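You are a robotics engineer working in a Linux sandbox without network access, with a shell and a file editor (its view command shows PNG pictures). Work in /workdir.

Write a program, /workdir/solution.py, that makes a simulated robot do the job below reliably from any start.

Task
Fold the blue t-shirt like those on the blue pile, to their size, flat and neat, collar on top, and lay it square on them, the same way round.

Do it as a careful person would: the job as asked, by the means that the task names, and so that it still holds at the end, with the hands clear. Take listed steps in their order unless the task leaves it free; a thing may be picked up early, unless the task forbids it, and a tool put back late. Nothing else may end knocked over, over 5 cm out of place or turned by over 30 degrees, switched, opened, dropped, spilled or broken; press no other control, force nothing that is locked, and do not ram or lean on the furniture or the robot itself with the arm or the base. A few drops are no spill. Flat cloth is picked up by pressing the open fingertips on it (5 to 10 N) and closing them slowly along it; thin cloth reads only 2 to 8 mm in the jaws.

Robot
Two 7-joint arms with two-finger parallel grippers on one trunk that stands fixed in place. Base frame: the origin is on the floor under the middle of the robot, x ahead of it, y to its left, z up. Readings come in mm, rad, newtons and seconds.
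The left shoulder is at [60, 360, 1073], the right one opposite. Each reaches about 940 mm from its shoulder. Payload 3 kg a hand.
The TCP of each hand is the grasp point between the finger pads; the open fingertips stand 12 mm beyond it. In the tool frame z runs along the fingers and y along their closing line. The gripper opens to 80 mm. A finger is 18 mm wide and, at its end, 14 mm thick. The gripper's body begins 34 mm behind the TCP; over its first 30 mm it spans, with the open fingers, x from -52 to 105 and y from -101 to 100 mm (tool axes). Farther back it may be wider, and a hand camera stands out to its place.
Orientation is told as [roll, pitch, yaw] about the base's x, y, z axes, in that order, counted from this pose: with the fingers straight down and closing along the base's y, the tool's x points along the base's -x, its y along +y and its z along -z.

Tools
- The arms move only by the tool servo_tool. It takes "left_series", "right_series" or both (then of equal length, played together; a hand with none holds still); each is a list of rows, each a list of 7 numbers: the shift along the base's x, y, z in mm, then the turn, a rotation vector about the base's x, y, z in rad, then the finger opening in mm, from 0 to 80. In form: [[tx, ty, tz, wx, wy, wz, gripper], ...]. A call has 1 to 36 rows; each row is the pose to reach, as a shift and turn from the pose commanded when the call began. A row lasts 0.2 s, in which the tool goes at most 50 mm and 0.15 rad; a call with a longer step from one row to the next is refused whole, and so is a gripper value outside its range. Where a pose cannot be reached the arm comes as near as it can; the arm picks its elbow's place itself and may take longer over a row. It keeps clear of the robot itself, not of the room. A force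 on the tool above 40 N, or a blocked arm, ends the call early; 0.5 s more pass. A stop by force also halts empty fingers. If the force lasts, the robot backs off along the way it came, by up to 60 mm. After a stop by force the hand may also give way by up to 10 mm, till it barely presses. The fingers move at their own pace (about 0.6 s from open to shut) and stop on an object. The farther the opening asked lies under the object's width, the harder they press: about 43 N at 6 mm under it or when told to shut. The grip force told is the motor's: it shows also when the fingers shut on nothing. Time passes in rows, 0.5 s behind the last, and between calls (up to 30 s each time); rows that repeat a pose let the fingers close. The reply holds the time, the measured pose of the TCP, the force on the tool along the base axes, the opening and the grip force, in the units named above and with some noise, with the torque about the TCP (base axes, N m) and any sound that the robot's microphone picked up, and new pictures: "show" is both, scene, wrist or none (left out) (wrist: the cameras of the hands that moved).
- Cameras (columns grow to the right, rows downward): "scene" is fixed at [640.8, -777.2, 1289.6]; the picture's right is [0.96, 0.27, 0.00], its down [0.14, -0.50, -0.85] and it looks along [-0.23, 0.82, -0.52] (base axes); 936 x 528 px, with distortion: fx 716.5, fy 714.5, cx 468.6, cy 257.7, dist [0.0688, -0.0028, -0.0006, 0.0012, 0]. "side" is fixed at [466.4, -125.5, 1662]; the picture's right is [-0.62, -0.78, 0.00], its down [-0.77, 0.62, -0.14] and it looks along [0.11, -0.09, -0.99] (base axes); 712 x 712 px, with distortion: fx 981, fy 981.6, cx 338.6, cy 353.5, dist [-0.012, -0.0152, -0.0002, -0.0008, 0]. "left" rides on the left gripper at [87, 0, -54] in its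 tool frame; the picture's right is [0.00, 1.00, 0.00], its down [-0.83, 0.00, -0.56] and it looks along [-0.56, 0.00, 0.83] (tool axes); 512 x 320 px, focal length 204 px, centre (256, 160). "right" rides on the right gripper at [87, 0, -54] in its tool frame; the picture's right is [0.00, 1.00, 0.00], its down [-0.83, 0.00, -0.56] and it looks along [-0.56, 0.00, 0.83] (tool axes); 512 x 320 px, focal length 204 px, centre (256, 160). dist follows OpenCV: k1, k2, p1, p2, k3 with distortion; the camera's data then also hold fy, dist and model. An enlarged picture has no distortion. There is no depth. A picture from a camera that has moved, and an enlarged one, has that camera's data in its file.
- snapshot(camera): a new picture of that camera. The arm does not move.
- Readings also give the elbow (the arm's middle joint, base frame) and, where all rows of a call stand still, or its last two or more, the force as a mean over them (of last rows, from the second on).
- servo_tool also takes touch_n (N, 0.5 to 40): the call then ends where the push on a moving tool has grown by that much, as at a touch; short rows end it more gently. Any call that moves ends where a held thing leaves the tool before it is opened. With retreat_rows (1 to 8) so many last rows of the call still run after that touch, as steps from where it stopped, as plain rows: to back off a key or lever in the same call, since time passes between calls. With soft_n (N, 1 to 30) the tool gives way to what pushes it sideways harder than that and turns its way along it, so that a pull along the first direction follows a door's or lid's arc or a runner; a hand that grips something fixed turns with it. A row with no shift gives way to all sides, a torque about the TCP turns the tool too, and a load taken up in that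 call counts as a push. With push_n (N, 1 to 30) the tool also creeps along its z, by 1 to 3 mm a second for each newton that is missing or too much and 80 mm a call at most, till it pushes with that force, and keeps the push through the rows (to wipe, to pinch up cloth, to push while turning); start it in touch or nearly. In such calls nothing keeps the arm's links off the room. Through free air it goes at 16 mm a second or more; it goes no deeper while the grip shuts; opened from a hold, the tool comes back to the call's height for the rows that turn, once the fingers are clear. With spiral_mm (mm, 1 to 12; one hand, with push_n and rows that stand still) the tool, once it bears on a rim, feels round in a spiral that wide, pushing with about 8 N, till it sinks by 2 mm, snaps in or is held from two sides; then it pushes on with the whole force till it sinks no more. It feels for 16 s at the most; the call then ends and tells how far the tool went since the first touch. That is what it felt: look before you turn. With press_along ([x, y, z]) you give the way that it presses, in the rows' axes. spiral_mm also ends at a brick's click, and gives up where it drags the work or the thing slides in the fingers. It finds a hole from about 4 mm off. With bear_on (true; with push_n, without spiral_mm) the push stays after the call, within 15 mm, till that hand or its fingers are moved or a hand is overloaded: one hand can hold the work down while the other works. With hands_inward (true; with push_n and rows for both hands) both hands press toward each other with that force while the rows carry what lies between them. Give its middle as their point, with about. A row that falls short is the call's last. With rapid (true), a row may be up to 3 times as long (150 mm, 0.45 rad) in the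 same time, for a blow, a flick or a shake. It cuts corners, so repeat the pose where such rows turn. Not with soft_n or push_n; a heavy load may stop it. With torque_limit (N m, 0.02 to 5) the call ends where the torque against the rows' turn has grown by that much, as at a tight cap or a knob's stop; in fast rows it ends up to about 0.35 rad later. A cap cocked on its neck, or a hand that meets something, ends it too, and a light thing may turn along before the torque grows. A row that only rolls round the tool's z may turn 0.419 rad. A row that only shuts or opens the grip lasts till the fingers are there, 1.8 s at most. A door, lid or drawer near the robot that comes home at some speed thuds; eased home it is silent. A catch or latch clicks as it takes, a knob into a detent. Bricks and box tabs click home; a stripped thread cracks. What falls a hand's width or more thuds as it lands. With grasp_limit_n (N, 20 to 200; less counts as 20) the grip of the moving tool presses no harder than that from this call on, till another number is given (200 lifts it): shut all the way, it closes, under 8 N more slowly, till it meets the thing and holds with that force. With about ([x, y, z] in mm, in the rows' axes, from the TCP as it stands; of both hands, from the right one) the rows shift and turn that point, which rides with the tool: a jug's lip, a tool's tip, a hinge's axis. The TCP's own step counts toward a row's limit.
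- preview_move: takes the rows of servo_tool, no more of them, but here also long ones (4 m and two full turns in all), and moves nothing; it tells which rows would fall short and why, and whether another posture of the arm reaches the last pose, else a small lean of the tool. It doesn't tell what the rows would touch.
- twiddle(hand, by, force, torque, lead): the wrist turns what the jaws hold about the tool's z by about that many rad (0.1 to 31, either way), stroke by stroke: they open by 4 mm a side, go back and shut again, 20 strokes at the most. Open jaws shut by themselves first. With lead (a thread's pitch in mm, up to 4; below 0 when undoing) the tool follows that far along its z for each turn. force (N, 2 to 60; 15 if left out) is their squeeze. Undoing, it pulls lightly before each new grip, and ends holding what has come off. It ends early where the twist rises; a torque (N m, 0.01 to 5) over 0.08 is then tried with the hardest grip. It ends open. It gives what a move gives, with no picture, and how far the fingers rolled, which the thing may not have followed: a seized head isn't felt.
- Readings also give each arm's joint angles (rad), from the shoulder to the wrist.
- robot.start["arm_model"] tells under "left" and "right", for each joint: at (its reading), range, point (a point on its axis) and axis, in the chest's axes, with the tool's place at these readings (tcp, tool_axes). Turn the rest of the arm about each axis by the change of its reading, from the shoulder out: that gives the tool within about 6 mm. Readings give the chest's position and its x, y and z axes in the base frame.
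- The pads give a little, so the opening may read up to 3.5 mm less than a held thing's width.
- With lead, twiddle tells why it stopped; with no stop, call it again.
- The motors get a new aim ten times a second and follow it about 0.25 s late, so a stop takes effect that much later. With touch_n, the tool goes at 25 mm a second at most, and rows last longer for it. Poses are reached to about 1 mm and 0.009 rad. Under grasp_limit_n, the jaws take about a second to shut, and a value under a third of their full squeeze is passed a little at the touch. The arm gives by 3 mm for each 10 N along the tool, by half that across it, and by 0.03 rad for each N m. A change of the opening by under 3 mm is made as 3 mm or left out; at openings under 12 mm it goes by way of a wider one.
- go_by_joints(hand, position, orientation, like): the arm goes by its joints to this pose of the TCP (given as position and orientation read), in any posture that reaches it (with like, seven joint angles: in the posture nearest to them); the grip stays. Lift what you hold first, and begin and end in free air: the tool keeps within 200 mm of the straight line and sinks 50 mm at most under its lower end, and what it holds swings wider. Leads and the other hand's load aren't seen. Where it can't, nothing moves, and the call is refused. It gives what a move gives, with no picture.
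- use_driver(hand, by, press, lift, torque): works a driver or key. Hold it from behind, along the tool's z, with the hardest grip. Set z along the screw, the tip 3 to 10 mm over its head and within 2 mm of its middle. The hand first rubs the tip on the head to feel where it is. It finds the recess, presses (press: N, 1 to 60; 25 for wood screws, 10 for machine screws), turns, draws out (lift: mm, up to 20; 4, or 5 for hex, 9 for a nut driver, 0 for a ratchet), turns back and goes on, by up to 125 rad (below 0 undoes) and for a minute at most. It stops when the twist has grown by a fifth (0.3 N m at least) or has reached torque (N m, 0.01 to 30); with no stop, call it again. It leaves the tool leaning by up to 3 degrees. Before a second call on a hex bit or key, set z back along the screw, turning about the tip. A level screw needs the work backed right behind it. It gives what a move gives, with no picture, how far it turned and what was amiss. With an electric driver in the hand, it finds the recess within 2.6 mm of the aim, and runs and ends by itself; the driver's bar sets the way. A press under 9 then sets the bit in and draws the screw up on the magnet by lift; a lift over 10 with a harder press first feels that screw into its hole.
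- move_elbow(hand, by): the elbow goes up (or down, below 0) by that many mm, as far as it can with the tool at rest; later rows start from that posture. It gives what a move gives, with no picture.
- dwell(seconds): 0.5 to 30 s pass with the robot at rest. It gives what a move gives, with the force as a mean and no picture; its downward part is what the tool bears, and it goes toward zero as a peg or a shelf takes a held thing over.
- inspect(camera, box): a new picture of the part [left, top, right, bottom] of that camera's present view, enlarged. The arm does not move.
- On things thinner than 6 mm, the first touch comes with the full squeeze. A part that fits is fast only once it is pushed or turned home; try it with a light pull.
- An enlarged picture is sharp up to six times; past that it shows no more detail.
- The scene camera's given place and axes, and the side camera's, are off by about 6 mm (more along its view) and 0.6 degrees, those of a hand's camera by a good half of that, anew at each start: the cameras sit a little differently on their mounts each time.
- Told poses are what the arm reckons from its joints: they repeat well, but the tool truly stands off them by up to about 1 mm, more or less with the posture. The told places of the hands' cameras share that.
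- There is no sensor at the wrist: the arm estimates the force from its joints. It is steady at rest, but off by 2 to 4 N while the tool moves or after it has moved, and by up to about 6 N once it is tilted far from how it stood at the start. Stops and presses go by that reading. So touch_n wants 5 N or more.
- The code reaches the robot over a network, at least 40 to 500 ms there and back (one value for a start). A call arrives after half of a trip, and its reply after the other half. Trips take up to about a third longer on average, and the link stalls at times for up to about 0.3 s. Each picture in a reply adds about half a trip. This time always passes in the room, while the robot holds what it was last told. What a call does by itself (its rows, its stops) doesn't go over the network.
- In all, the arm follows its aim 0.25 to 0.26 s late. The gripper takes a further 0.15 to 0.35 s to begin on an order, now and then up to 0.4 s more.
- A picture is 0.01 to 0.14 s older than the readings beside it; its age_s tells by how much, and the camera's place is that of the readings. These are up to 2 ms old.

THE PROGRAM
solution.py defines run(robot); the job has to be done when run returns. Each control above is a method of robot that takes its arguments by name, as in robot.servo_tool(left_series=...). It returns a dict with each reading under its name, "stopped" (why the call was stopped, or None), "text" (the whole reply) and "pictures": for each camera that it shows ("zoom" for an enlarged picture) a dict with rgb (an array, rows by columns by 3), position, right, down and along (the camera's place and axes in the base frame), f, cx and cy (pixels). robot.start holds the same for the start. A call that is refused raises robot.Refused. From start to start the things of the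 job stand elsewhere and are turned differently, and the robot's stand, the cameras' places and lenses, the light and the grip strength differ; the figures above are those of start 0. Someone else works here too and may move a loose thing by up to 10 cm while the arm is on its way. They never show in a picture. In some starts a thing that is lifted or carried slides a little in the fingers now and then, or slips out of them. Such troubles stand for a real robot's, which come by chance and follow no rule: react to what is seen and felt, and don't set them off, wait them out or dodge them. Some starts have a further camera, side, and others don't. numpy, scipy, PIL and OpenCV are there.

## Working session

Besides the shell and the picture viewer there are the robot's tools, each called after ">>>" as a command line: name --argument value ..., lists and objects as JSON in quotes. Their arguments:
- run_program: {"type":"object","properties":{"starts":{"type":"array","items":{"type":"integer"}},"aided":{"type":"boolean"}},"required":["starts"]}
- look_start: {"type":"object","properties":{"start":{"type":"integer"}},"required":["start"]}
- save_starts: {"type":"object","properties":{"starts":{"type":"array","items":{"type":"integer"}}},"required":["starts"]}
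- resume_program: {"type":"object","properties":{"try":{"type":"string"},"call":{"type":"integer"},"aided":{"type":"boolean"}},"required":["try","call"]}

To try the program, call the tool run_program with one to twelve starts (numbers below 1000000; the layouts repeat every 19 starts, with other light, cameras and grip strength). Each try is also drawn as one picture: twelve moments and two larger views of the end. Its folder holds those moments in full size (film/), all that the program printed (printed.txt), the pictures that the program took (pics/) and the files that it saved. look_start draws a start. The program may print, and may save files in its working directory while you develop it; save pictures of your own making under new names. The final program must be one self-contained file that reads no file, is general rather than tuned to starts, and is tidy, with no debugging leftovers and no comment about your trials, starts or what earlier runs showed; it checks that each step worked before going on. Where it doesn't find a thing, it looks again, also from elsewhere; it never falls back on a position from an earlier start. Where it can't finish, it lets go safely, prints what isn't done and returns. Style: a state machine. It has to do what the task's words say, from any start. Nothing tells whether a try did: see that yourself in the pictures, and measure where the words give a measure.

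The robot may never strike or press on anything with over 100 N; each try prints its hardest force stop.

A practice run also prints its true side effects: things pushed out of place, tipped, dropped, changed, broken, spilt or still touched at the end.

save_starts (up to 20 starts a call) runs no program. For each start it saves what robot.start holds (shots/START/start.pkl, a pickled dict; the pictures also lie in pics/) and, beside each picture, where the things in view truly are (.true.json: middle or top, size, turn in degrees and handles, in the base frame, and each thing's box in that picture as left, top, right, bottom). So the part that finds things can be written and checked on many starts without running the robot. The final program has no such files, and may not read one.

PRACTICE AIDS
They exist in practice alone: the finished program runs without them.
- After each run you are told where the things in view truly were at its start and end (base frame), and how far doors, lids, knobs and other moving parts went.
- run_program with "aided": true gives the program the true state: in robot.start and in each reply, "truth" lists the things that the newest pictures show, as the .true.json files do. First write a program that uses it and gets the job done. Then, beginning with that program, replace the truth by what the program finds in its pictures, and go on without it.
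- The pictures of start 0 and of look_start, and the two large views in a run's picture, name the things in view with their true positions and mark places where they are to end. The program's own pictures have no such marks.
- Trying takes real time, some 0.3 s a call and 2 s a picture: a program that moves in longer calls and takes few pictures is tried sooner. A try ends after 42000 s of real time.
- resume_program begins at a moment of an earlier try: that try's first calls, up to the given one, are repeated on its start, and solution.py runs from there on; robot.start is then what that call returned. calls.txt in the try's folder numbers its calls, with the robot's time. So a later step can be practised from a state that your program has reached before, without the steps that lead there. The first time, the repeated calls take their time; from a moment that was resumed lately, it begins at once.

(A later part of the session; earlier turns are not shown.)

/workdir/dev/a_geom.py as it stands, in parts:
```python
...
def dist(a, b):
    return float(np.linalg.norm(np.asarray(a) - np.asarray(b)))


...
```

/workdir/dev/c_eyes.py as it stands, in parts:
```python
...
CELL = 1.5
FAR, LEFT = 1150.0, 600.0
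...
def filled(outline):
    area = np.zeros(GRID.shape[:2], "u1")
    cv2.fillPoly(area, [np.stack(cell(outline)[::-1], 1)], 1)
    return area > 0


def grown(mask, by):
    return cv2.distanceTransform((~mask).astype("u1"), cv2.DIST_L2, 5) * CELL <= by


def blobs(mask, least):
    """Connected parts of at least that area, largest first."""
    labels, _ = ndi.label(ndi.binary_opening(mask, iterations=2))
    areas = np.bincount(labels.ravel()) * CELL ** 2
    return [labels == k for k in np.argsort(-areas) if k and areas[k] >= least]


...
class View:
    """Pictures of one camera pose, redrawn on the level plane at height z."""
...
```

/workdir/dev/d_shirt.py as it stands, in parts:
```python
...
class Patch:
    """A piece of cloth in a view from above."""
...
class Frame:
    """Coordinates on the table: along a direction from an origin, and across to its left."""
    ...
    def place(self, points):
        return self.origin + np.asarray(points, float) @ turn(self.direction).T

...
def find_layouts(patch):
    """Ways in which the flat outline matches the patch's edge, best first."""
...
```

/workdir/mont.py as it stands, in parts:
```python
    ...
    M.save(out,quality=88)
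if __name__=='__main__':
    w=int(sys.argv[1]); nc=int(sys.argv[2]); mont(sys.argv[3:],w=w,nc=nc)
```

View /workdir/v/b.jpg

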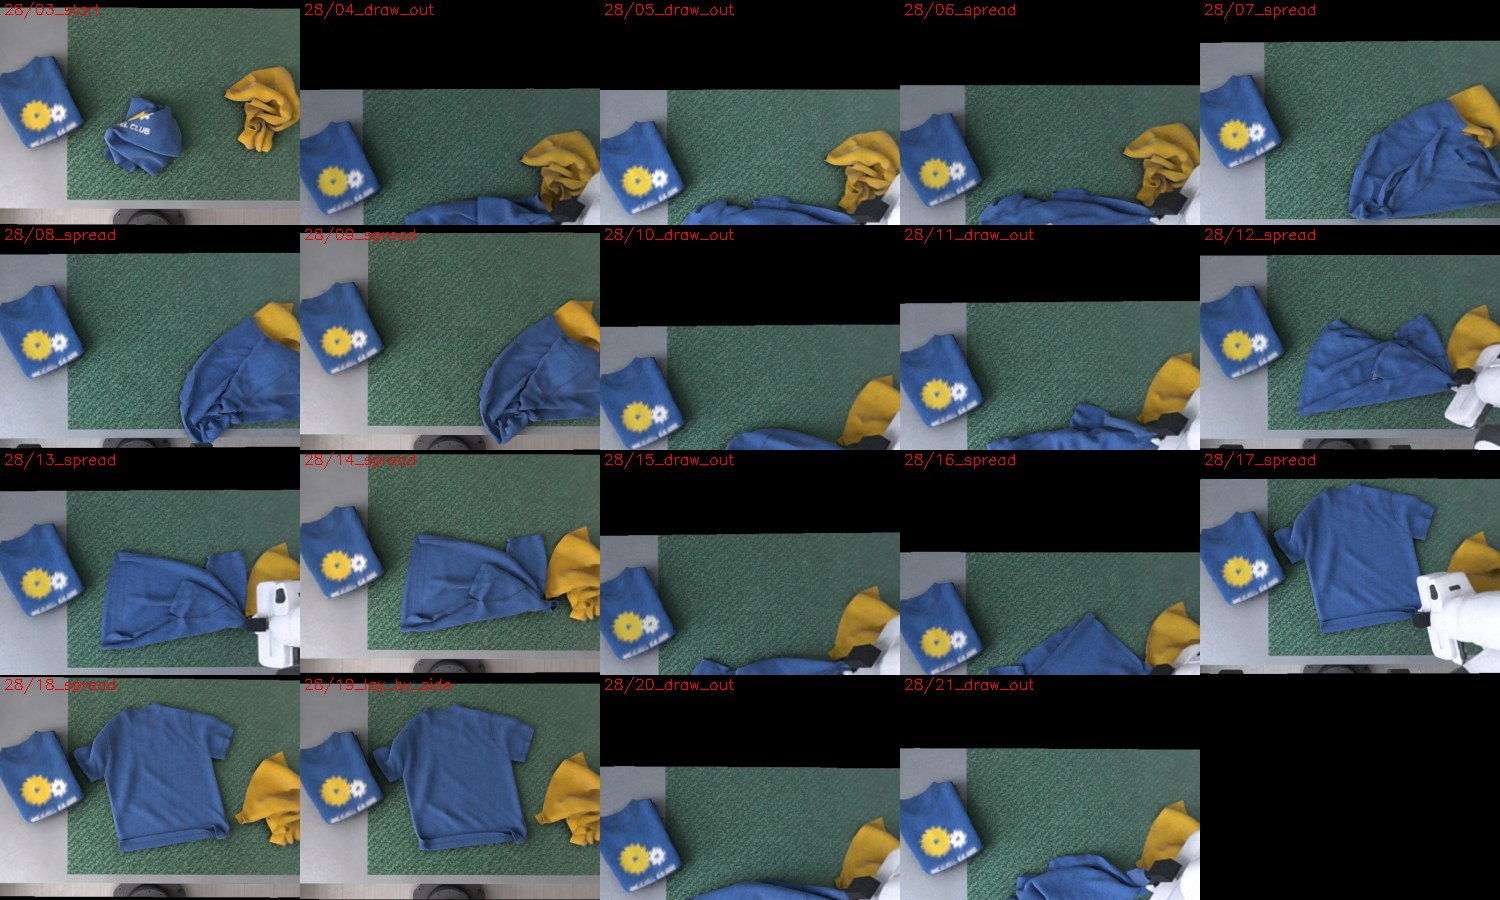

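View /workdir/v/c.jpg

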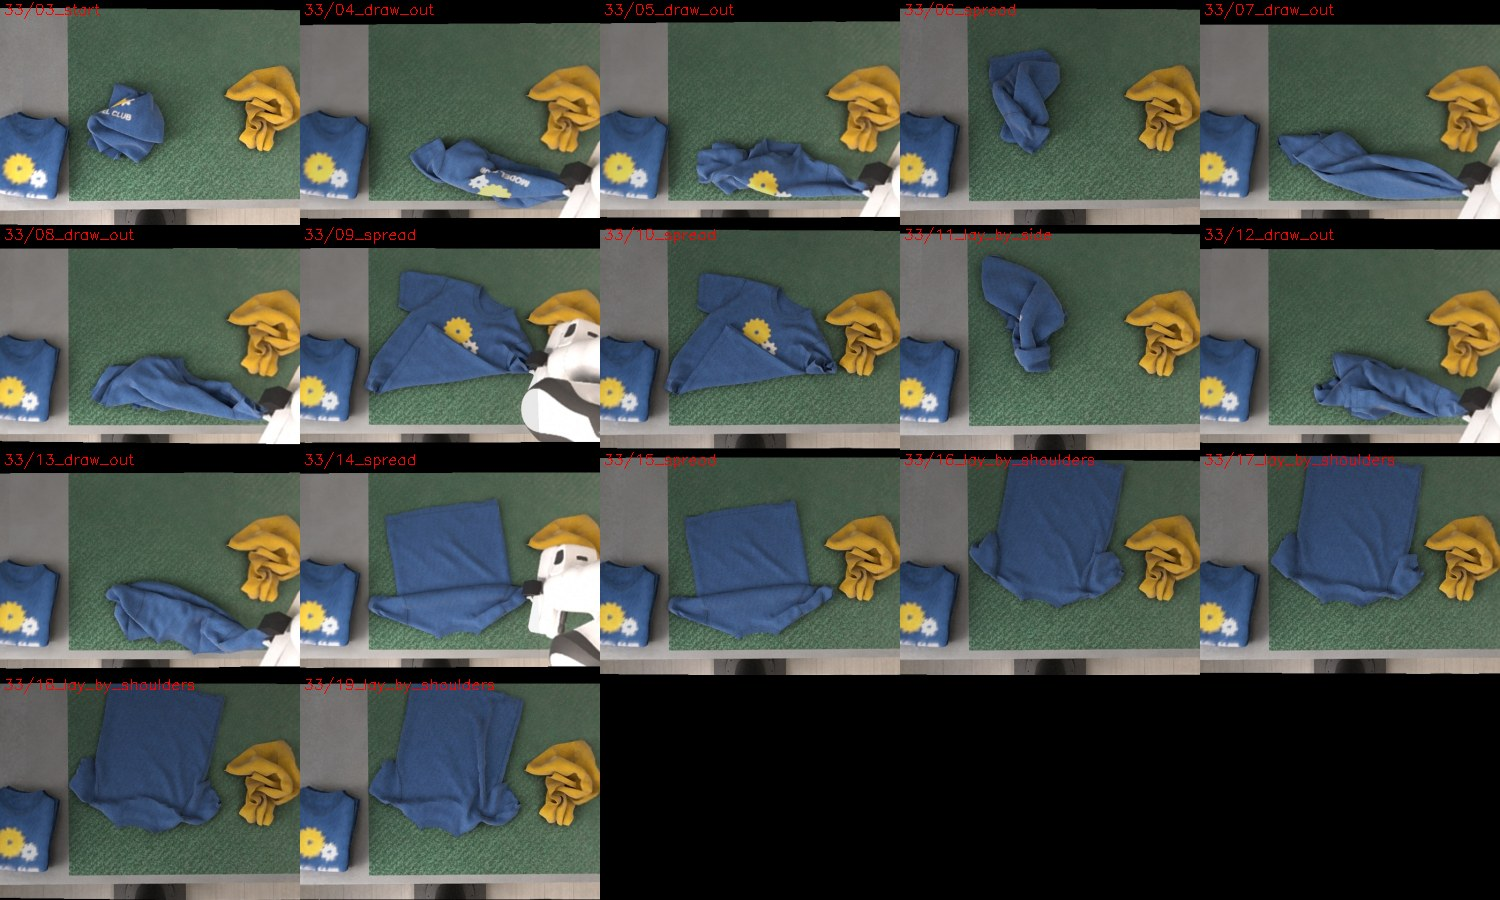

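View /workdir/v/a.jpg

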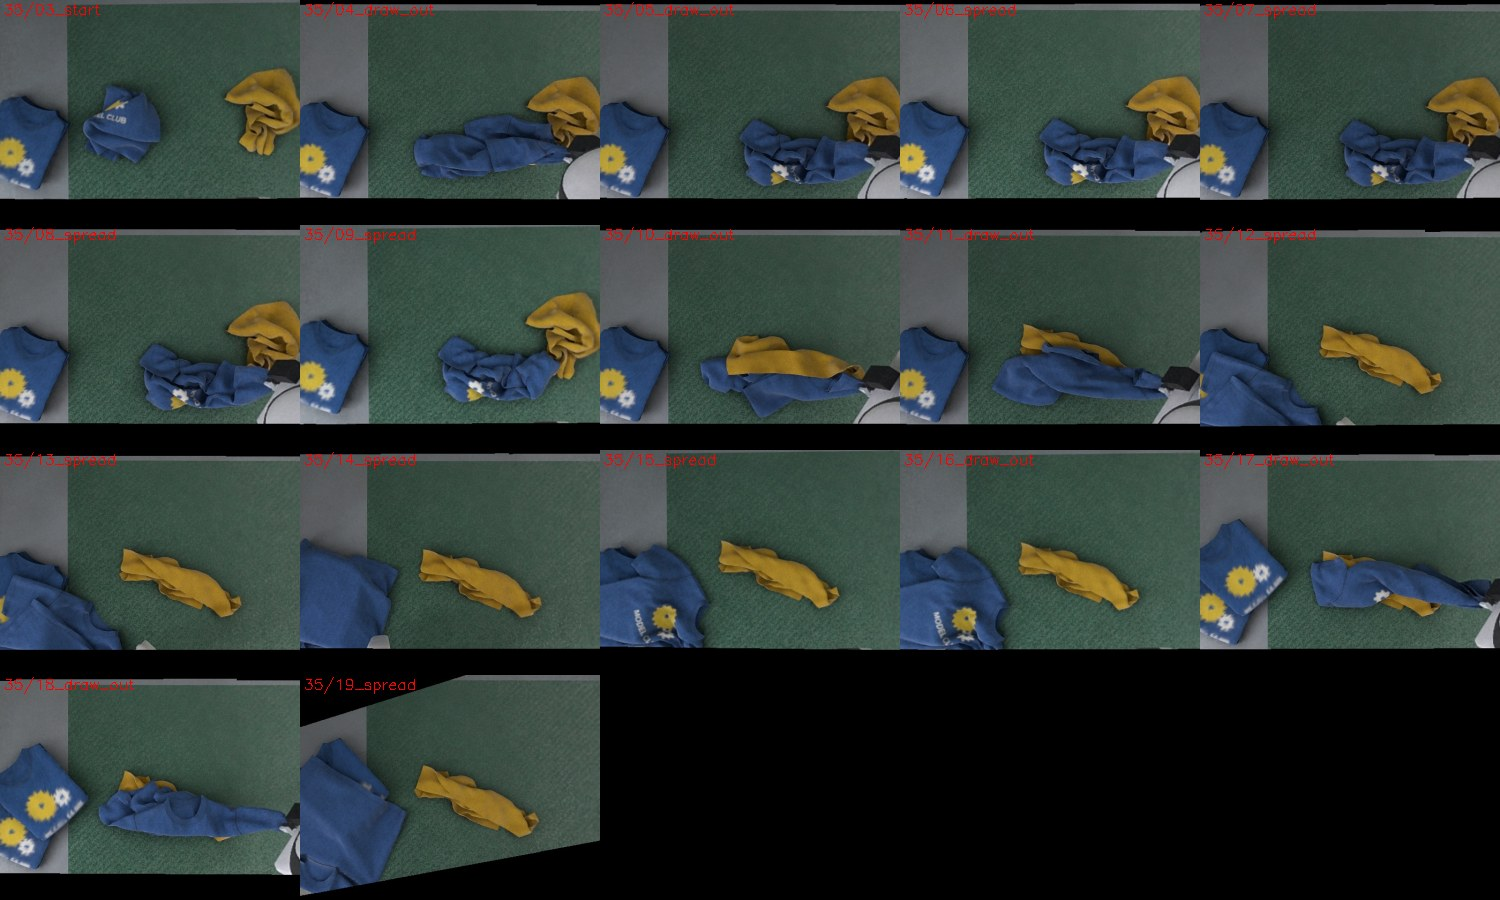

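```bash
cd /workdir; cat zoomtop.py; grep -A200 'lay_by_shoulders' runs/013_start33/log.txt | cut -c1-220 | head -24; python3 zoomtop.py 230 780 -250 300 1.3 runs/013_start33/top_15* runs/013_start33/top_16* runs/013_start33/top_17* runs/013_start33/top_19*; ls runs/013_start33/film
```

```text
import sys,cv2,numpy as np
# zoomtop.py x0 x1 y0 y1 scale files: crops with a 50 mm grid
x0,x1,y0,y1,s=map(float,sys.argv[1:6]); out=[]
for f in sys.argv[6:]:
    im=cv2.imread(f); X,Y=np.meshgrid(np.arange(x1,x0,-1/s),np.arange(y1,y0,-1/s),indexing='ij')
    t=cv2.remap(im,((600-Y)/1.5).astype('f4'),((1150-X)/1.5).astype('f4'),cv2.INTER_CUBIC); t=cv2.convertScaleAbs(t,alpha=1.5)
    for x in np.arange(np.ceil(x0/50)*50,x1,50):
        for y in np.arange(np.ceil(y0/50)*50,y1,50): cv2.circle(t,(int((y1-y)*s),int((x1-x)*s)),1,(0,0,255),-1)
        cv2.putText(t,'%d'%x,(0,int((x1-x)*s)+4),0,.35,(0,0,255))
    for y in np.arange(np.ceil(y0/50)*50,y1,50): cv2.putText(t,'%d'%y,(int((y1-y)*s)-10,10),0,.35,(0,0,255))
    out.append(t)
cv2.imwrite('v/a.jpg',np.hstack(out),[1,90])
[2478/422 #162] lay_by_shoulders
   pinch {'l': ([339, 110, 755], 2.7, [-1.5, 0.0, -0.0], 0.0), 'r': ([368, -132, 755], 3.1, [1.7, -0.0, 0.0], 0.0)}
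   spot [394, 33] -0.20
[2624/457 #169] assess
   let go {'r': ([421, -98, 765], 3.1), 'l': ([469, 143, 765], 2.7)}
   look 16 area 132 gear None ([[837, 89, 742], [766, -206, 753], [465, -185, 750], [536, 219, 741], [399, 32, 742]], 0.91, 771.0)
   layout 4.35 iou 0.90 [387, 40] -0.22 ne+0:1.0 sl+1:0.4 sh+1:1.0 he+1:0.2 sl-1:0.4 sh-1:1.0 he-1:0.8
[2656/467 #174] lay_by_shoulders
   pinch {'l': ([468, 150, 755], 3.1, [-1.8, -0.0, -0.0], 0.0), 'r': ([416, -91, 754], 3.5, [1.4, 0.0, 0.0], 0.0)}
   spot [394, 33] -0.20
[2835/498 #181] assess
   let go {'r': ([421, -98, 765], 3.5), 'l': ([469, 143, 765], 3.1)}
   look 17 area 135 gear None ([[827, 96, 742], [768, -198, 752], [463, -188, 751], [504, 212, 741], [396, 25, 742]], 0.9, 770.0)
   layout 4.67 iou 0.93 [379, 24] -0.16 ne+0:1.0 sl+1:0.5 sh+1:1.0 he+1:0.4 sl-1:0.3 sh-1:0.7 he-1:1.0
[2852/504 #186] lay_by_shoulders
   pinch {'l': ([453, 139, 755], 3.5, [-1.7, -0.0, -0.0], 0.1), 'r': ([420, -114, 755], 3.5, [1.4, 0.0, 0.0], 0.0)}
   spot [394, 33] -0.20
[3009/534 #193] assess
   let go {'r': ([421, -98, 765], 3.5), 'l': ([469, 143, 765], 3.5)}
   look 18 area 133 gear None ([[828, 90, 742], [751, -204, 752], [447, -178, 748], [508, 215, 741], [395, 40, 742]], 0.91, 770.0)
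   layout 4.46 iou 0.92 [379, 46] -0.23 ne+0:1.0 sl+1:0.5 sh+1:1.0 he+1:0.3 sl-1:0.3 sh-1:0.6 he-1:1.0
[3044/545 #198] lay_by_shoulders
   pinch {'l': ([464, 154, 754], 3.5, [-1.7, -0.0, -0.0], 0.0), 'r': ([419, -102, 755], 3.5, [1.4, 0.0, 0.0], -0.0)}
   spot [394, 33] -0.20
00_0s.png
01_28s.png
02_65s.png
03_94s.png
04_125s.png
05_159s.png
06_205s.png
07_254s.png
08_319s.png
09_401s.png
10_500s.png
11_593s.png
```

View /workdir/v/a.jpg

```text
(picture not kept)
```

```bash
cd /workdir; sed -n 14,48p runs/013_start33/log.txt | cut -c1-200; sed -n 50,54p runs/013_start33/calls.txt | cut -c1-400; echo; head -32 runs/013_start22/log.txt | cut -c1-200; sed -n 16,20p runs/013_start22/calls.txt | cut -c1-400
```

```text
[252/73 #34] draw_out
   pinch {'r': ([382, 96, 755], 2.7, [3.0, -0.0, 0.0], 0.2)}
   spot [320, -219] 1.37
[424/95 #41] take_tail
   look 5 area 47 gear [333, -36] ([[395, 93, 741], [369, -64, 743], [320, -215, 871], [397, 140, 750], [421, -83, 742]], 0.29, 888.0)
[481/99 #45] spread
   pinch {'l': ([383, 130, 756], 3.1, [-0.6, 0.0, -0.0], 0.3)}
   spot [394, 2] 0.10
   !! #52 stopped in row 23 (left hand): the force on the tool passed its limit at 81 N (the readings are from after the stop); the commanded pose is now the measured one
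[747/130 #52] recover
   let go {'l': ([400, 232, 793], 3.1)}
   spot [394, 54] 0.00
[845/141 #55] assess
   let go {'r': ([454, 54, 850], 2.7)}
   look 6 area 40 gear None ([[652, 161, 749], [576, 33, 742], [407, 57, 750], [441, 140, 745], [609, 118, 752]], 0.27, 810.0)
[870/147 #60] hang_by_corner
[870/147 #60] draw_out
   pinch {'r': ([644, 158, 756], 2.3, [2.5, 0.2, -0.1], 0.0)}
   spot [320, -219] 1.37
[986/169 #67] take_tail
   elbow left [ 0.7 -0.7  0.2  2.6 -0.4  0.9 -2.1]
   look 7 area 54 gear None ([[319, -223, 884], [348, -91, 744], [428, 197, 741], [399, 33, 756], [419, 133, 766]], 0.31, 889.0)
   let go {'r': ([320, -219, 800], 2.3)}
[1041/179 #74] draw_out
   pinch {'r': ([427, 189, 756], 4.7, [2.5, -0.0, 0.0], -0.1)}
   spot [320, -219] 1.37
[1194/205 #81] take_tail
   look 8 area 50 gear None ([[334, 151, 742], [427, 2, 750], [320, -215, 868], [380, 73, 741], [375, -99, 742]], 0.29, 883.0)
[1225/209 #85] spread
   pinch {'l': ([349, 150, 756], 3.5, [-3.1, -0.0, -0.0], 0.0)}
   spot [394, 2] 0.10
   let go {'l': ([372, 222, 765], 3.5)}
[1463/240 #93] take_far_corner
   look 9 area 101 gear [525, -20] ([[355, 225, 742], [541, 63, 753], [419, -212, 748], [684, 126, 744], [602, -121, 742]], 0.68, 769.0)
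   layout 4.73 iou 0.69 [627, -123] 2.50 ne+0:0.9 sl+1:0.0 sh+1:1.0 he+1:0.0 sl-1:0.9 sh-1:1.0 he-1:0.3
50 121.2 s servo_tool
51 124.8 s servo_tool
52 129.9 s servo_tool
53 132.8 s servo_tool
54 136.0 s servo_tool

[0/0 #0] survey
   elbow left [ 0.  -0.4 -0.5  2.2 -0.2  1.3 -2.3]
[13/19 #8] find_pile
   pile ([503, 59], '-90.5', [177, 211], '0.95') top 780 table 740 edge 340
   !! #19 stopped in row 5 (left hand): the force on the tool passed its limit at 55 N (the readings are from after the stop); the commanded pose is now the measured one
   pile ([502, 59], '-90.8', [178, 212], '0.95') top 777 table 740 edge 340
[24/35 #19] assess
   look 3 area 32 gear None ([[573, -277, 743], [616, -232, 742], [664, -288, 741], [537, -143, 741], [647, -192, 742]], 0.22, 805.0)
[28/40 #23] hang_by_corner
[28/40 #23] draw_out
   pinch {'r': ([699, -194, 760], 6.8, [2.4, -0.0, 0.0], -0.2)}
   spot [446, -492] 1.57
[238/68 #30] take_tail
   look 4 area 46 gear None ([[489, -172, 748], [425, -172, 742], [478, -334, 741], [432, -360, 786], [473, -486, 824]], 0.3, 887.0)
   let go {'r': ([446, -492, 800], 3.2)}
[317/78 #36] draw_out
   pinch {'r': ([483, -187, 760], 0.0, [2.0, -0.0, 0.0], -0.3)}
[477/96 #40] assess
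   let go {'r': ([483, -187, 760], 0.0)}
   elbow right [ 0.4 -0.9 -0.2  2.6 -0.3  0.9 -2.7]
   look 5 area 46 gear None ([[496, -164, 749], [428, -168, 742], [489, -334, 741], [424, -362, 786], [443, -469, 753]], 0.31, 797.0)
[523/105 #46] hang_by_corner
[523/105 #46] draw_out
   pinch {'r': ([486, -183, 760], 0.0, [2.2, -0.0, 0.0], 0.0)}
[590/118 #50] assess
   let go {'r': ([486, -183, 760], 0.0)}
   look 6 area 47 gear None ([[501, -155, 748], [433, -161, 742], [496, -330, 741], [430, -355, 786], [443, -462, 753]], 0.32, 796.0)
[625/125 #55] hang_by_corner
[625/125 #55] draw_out
   pinch {'r': ([494, -174, 760], 0.0, [2.1, -0.0, 0.0], 0.0)}
[683/139 #59] assess
   let go {'r': ([494, -174, 760], 0.0)}
16 26.3 s inspect
17 29.6 s servo_tool
18 30.8 s servo_tool
19 34.6 s servo_tool
20 39.8 s servo_tool
```

```bash
cd /workdir; python3 zoomtop.py 340 600 -520 -100 1.5 runs/013_start22/top_04* runs/013_start22/top_05* runs/013_start22/top_12*; grep pinch runs/013_start22/log.txt | cut -c1-100 | tail -8
```

```text
   pinch {'r': ([528, -139, 760], 0.0, [2.1, -0.0, 0.0], 0.1)}
   pinch {'r': ([535, -132, 760], 0.0, [2.1, -0.0, 0.0], 0.1)}
   pinch {'r': ([542, -126, 759], 0.0, [2.0, -0.0, 0.0], 0.1)}
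   pinch {'r': ([549, -120, 760], 0.0, [2.0, -0.0, 0.0], 0.1)}
   pinch {'r': ([554, -113, 759], 0.0, [2.0, -0.0, 0.0], 0.1)}
   pinch {'r': ([561, -108, 759], 0.0, [2.0, -0.0, 0.0], 0.1)}
   pinch {'r': ([567, -101, 759], 0.0, [2.0, -0.0, 0.0], 0.1)}
   pinch {'r': ([569, -98, 760], 0.0, [1.9, -0.0, 0.0], 0.2)}
```

View /workdir/v/a.jpg

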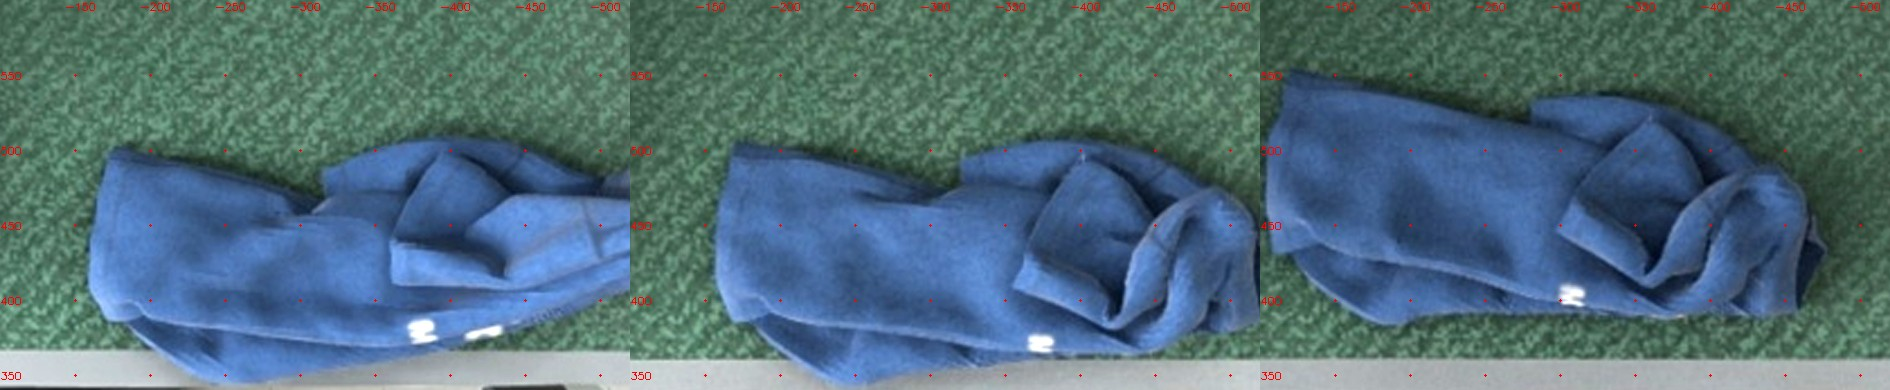

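```bash
cd /workdir; sed -n 1,34p runs/013_start28/log.txt | cut -c1-170; grep -h -A3 'lay_by_side' runs/013_start28/log.txt runs/013_start33/log.txt | cut -c1-200; ls shots | head -30; ls shots/0 shots/0/pics
```

```text
[0/0 #0] survey
[14/20 #7] find_pile
   pile ([636, 308], '-63.2', [182, 211], '0.95') top 779 table 739 edge 339
   pile ([637, 307], '-63.1', [180, 211], '0.95') top 780 table 739 edge 339
[25/39 #18] assess
   look 3 area 31 gear None ([[488, -14, 743], [542, 17, 742], [573, -50, 741], [490, 124, 742], [583, 48, 742]], 0.22, 805.0)
[30/44 #22] hang_by_corner
[30/44 #22] draw_out
   pinch {'r': ([628, 34, 758], 5.0, [2.1, -0.0, 0.0], 0.1)}
   spot [478, -208] 1.67
[229/74 #28] take_tail
   look 4 area 56 gear None ([[460, 72, 745], [379, 87, 742], [517, -53, 741], [455, -93, 772], [517, -211, 841]], 0.34, 889.0)
   let go {'r': ([478, -208, 799], 4.8)}
[309/84 #34] draw_out
   pinch {'r': ([491, 103, 758], 2.1, [2.6, -0.0, 0.0], 0.2)}
   spot [478, -208] 1.67
[629/120 #41] take_tail
   look 5 area 60 gear None ([[494, -197, 788], [534, -80, 749], [519, 101, 741], [385, -12, 741], [378, 129, 742]], 0.36, 878.0)
[659/124 #45] spread
   pinch {'l': ([388, 167, 755], 0.0, [-2.2, -0.0, -0.0], 0.0)}
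   let go {'l': ([388, 167, 755], 0.0)}
[769/142 #50] take_far_corner
   look 6 area 61 gear None ([[493, -201, 787], [535, -80, 748], [517, 103, 741], [384, -15, 741], [372, 127, 742]], 0.37, 878.0)
[798/145 #54] spread
   pinch {'l': ([525, 91, 758], 6.1, [-1.7, -0.0, -0.0], 0.1)}
   spot [394, -250] 0.10
   let go {'l': ([374, -55, 764], 4.4)}
[1141/187 #62] take_far_corner
   look 7 area 101 gear None ([[478, -404, 774], [522, -286, 786], [401, -46, 759], [682, -268, 743], [554, -52, 744]], 0.63, 794.0)
   layout 3.23 iou 0.68 [625, -91] -2.40 ne+0:0.8 sl+1:0.2 sh+1:1.0 he+1:0.0 sl-1:0.6 sh-1:1.0 he-1:0.0
[1173/191 #66] spread
   pinch {'l': ([391, -19, 756], 5.5, [-2.4, -0.0, -0.0], 0.1)}
   spot [394, -250] 0.10
   let go {'l': ([370, -10, 764], 3.1)}
[2712/505 #176] lay_by_side
   pinch {'l': ([694, 198, 770], 0.0, [-2.7, -0.0, -0.0], -0.1), 'r': ([439, 68, 756], 4.4, [0.5, 0.0, 0.0], 0.4)}
[2789/528 #182] assess
   let go {'r': ([439, 68, 756], 4.4), 'l': ([694, 198, 770], 0.0)}
--
[1519/254 #103] lay_by_side
   pinch {'l': ([667, 129, 756], 2.3, [-3.4, -0.2, 0.1], 0.3), 'r': ([364, 214, 756], 6.2, [-0.3, 0.0, -0.0], -0.2)}
   spot [394, 2] 0.10
[1748/297 #111] recover
0
1
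10
11
12
13
14
15
16
17
18
2
3
4
5
6
7
8
9
shots/0:
pics
start.pkl

shots/0/pics:
000_left.json
000_left.png
000_left.true.json
000_right.json
000_right.png
000_right.true.json
000_scene.json
000_scene.png
000_scene.true.json
000_side.json
000_side.png
000_side.true.json
```

```bash
cd /workdir; cat > offl.py <<'EOF'
# offline helpers: load the program's parts and rebuild Views from saved top views
import sys, glob, re, cv2, numpy as np
src = ''.join(open('/workdir/dev/%s.py' % n).read() for n in ('a_geom', 'b_arms', 'c_eyes', 'd_shirt', 'e_job', 'f_fold'))
exec(src)
def load(f, z=743):
    rgb = cv2.imread(f)[..., ::-1].copy(); rgb[rgb.max(2) < 8] = 0
    pic = dict(rgb=rgb, position=[FAR - 350*CELL, LEFT - 500*CELL, z + 1000.], right=[0, -1, 0], down=[-1, 0, 0], along=[0, 0, -1], f=1000/CELL, cx=500.5, cy=350.5)
    return View([pic], z)
EOF
cat > /tmp/t.py <<'EOF'
exec(open('/workdir/offl.py').read())
out=[]
for f in sorted(glob.glob('runs/013_*/top_03*')):
    v=load(f); th=v.seen&~v.green&~v.grey&~v.blue
    im=v.rgb.copy()
    for b in blobs(th,150): im[b]=(255,0,0)
    out.append(cv2.resize(im,(500,350),interpolation=cv2.INTER_AREA))
cv2.imwrite('v/a.jpg',np.vstack([np.hstack(out[:4]),np.hstack(out[4:8])])[...,::-1])
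EOF
python3 /tmp/t.py
```

```text
(no output)
```

View /workdir/v/a.jpg

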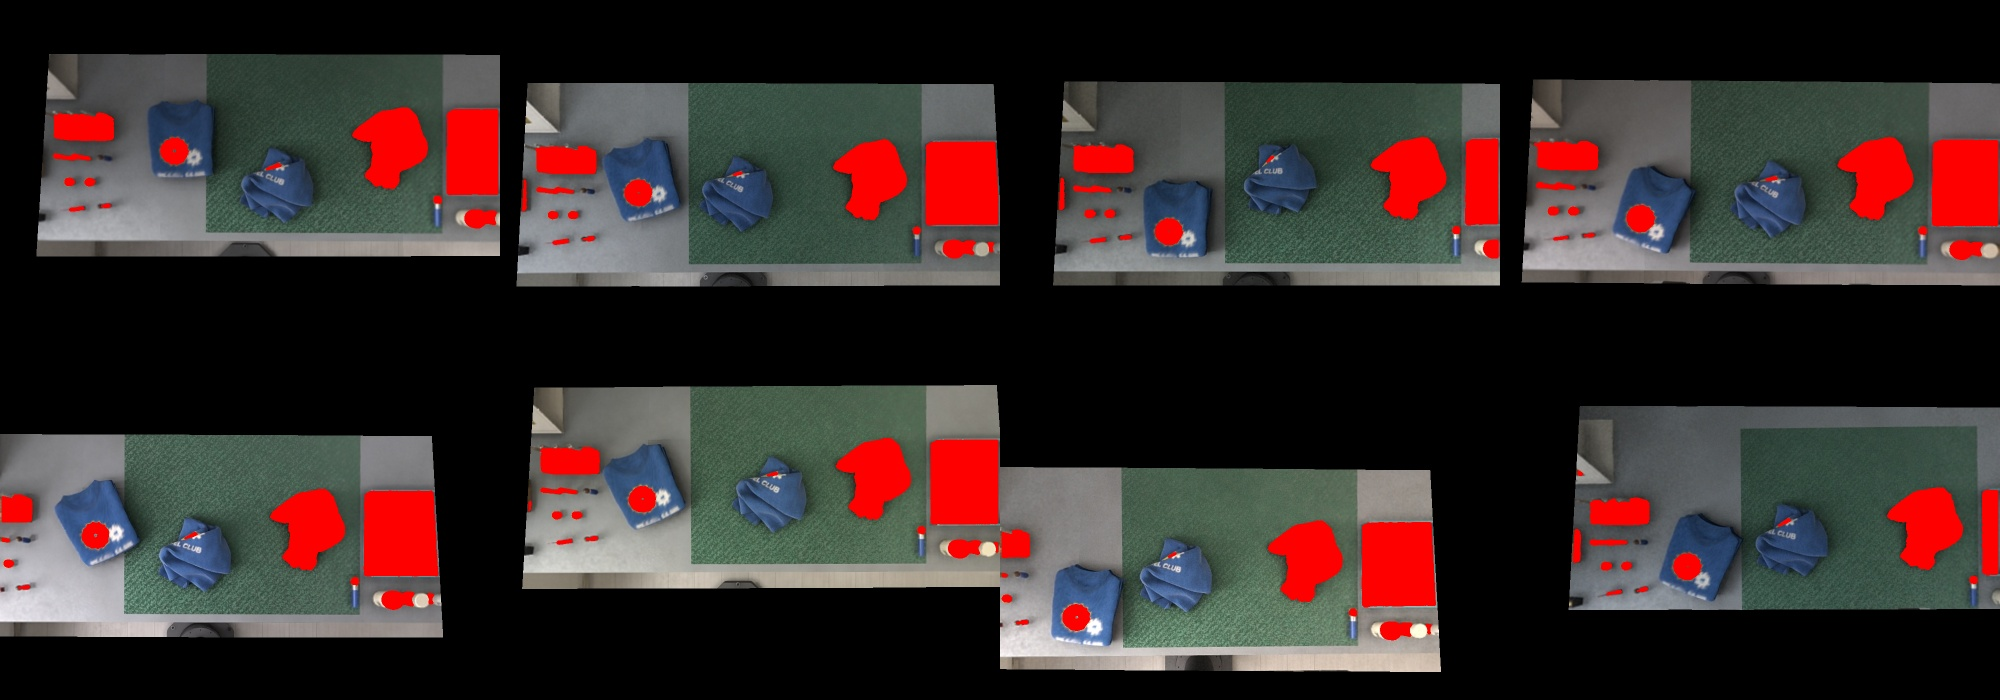

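```bash
cd /workdir
cat > evm.py <<'EOF'
exec(open('/workdir/offl.py').read())
import ast
def cases(run):
    for d in sorted(glob.glob('runs/%s_*' % run)):
        pile=None
        for l in open(d+'/log.txt'):
            m=re.match(r"   pile \((\[.*?\]), '(.*?)', (\[.*?\])",l)
            if m: pile=(np.array(eval(m[1])),np.radians(float(m[2])+90),eval(m[3]))
            m=re.match(r'   look (\d+) area (\d+) gear .*?\((\[\[.*\]\]), ([\d.]+)',l)
            if m and int(m[2])>60:
                yield glob.glob(d+'/top_%02d_*'%int(m[1]))[0], np.array(eval(m[3]),float), float(m[4]), pile
def patch_of(f,pile):
    v=load(f); F=Frame(pile[0],pile[1]); w,l=pile[2]
    P=filled(F.place([[-l/2,-w/2],[l/2,-w/2],[l/2,w/2],[-l/2,w/2]]))
    return v,Patch(v,blobs(v.blue&~grown(P,22),4000)[0])
if __name__=='__main__':
  for f,t,op,pile in cases(sys.argv[1]):
    v,p=patch_of(f,pile); Ls=find_layouts(p); L=Ls[0]
    err=[dist(x.place([16,0]),t[4,:2]) for x in Ls]
    k=next((i for i,e in enumerate(err) if e<22),None)
    def s(L): return '%.1f iou%.2f in%.2f '%(L.score,L.overlap,L.inside)+' '.join('%.1f'%v for v in L.shown.values())
    print(f.split('start')[1][:9],'%3d'%(p.area/1000),'OK ' if k==0 else 'BAD',s(L),'' if not k else '| true#%d '%k+s(Ls[k]))
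EOF
python3 evm.py 013 2>&1 | grep -v '^35'
```

```text
<string>:310: RuntimeWarning: overflow encountered in multiply
19/top_05  63 BAD 2.8 iou0.41 in0.96 0.4 0.0 0.8 0.0 0.7 1.0 0.0 | true#26 1.2 iou0.25 in0.66 0.5 0.3 0.9 0.0 0.0 0.0 0.0
20/top_06  74 OK  3.4 iou0.42 in0.87 0.5 0.9 1.0 0.0 0.0 0.2 0.0 
20/top_07  96 OK  3.8 iou0.66 in0.99 1.0 0.6 1.0 0.0 0.1 1.0 0.0 
20/top_08 100 OK  3.8 iou0.68 in0.99 1.0 0.6 1.0 0.0 0.1 1.0 0.0 
20/top_10 101 BAD 2.5 iou0.69 in0.99 0.0 0.5 0.0 1.0 0.1 0.0 0.4 
20/top_11  82 OK  5.4 iou0.54 in0.97 1.0 0.1 1.0 0.0 1.0 1.0 0.0 
20/top_12  85 OK  5.3 iou0.55 in0.96 1.0 0.0 1.0 0.0 1.0 1.0 0.0 
20/top_16  79 OK  4.5 iou0.54 in0.99 1.0 0.0 0.4 0.0 0.9 1.0 0.0 
20/top_17  82 OK  4.4 iou0.55 in0.98 1.0 0.1 0.5 0.0 0.8 1.0 0.1 
20/top_20  75 BAD 3.2 iou0.52 in0.99 0.1 0.8 1.0 0.4 0.0 0.0 0.0 | true#32 1.0 iou0.27 in0.62 0.2 0.3 0.7 0.0 0.0 0.0 0.0
28/top_06  61 BAD 1.9 iou0.34 in0.86 0.0 0.2 0.1 1.0 0.0 0.0 0.0 | true#1 1.9 iou0.27 in0.72 0.9 0.0 0.0 0.0 0.3 0.6 0.0
28/top_07 100 BAD 3.2 iou0.67 in0.98 0.8 0.2 1.0 0.0 0.5 1.0 0.0 
28/top_08  88 OK  2.6 iou0.55 in0.93 0.6 0.7 1.0 0.1 0.0 0.0 0.0 
28/top_09  88 BAD 2.8 iou0.60 in0.99 0.8 0.2 1.0 0.0 0.1 0.9 0.0 | true#1 2.6 iou0.56 in0.94 0.6 0.7 1.0 0.3 0.0 0.0 0.0
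28/top_12  83 BAD 3.1 iou0.51 in0.93 0.3 0.0 0.0 0.0 0.8 1.0 0.2 
28/top_13  89 BAD 3.7 iou0.60 in0.98 0.0 0.0 0.0 0.0 0.8 0.5 1.0 
28/top_14  91 BAD 3.8 iou0.61 in0.98 0.3 0.0 0.0 0.0 0.8 0.5 1.0 
28/top_16  75 BAD 2.4 iou0.45 in0.90 0.2 0.0 0.0 0.0 0.5 0.9 1.0 
28/top_17 125 OK  4.5 iou0.84 in0.98 0.9 0.9 1.0 0.2 0.0 0.4 0.0 
28/top_18 128 OK  4.2 iou0.86 in0.98 0.9 0.8 1.0 0.4 0.2 0.6 0.0 
28/top_19 128 OK  4.4 iou0.86 in0.98 1.0 0.8 1.0 0.5 0.2 0.6 0.0 
33/top_09 100 OK  4.6 iou0.68 in0.99 0.9 0.0 1.0 0.0 0.9 1.0 0.2 
33/top_10  99 OK  5.1 iou0.67 in0.99 1.0 0.2 1.0 0.0 0.9 1.0 0.1 
33/top_14 115 OK  3.8 iou0.79 in0.99 1.0 0.5 1.0 0.1 0.3 1.0 0.0 
33/top_15 114 OK  3.6 iou0.78 in0.99 1.0 0.4 1.0 0.0 0.4 1.0 0.0 
33/top_16 132 OK  4.3 iou0.90 in0.99 1.0 0.4 1.0 0.2 0.4 1.0 0.8 
33/top_17 134 OK  4.4 iou0.92 in1.00 1.0 0.4 1.0 0.4 0.3 0.7 0.9 
33/top_18 133 OK  4.3 iou0.91 in1.00 1.0 0.4 1.0 0.3 0.3 0.6 1.0 
33/top_19 130 OK  3.4 iou0.90 in1.00 1.0 0.4 0.9 0.4 0.1 0.5 0.5 
```

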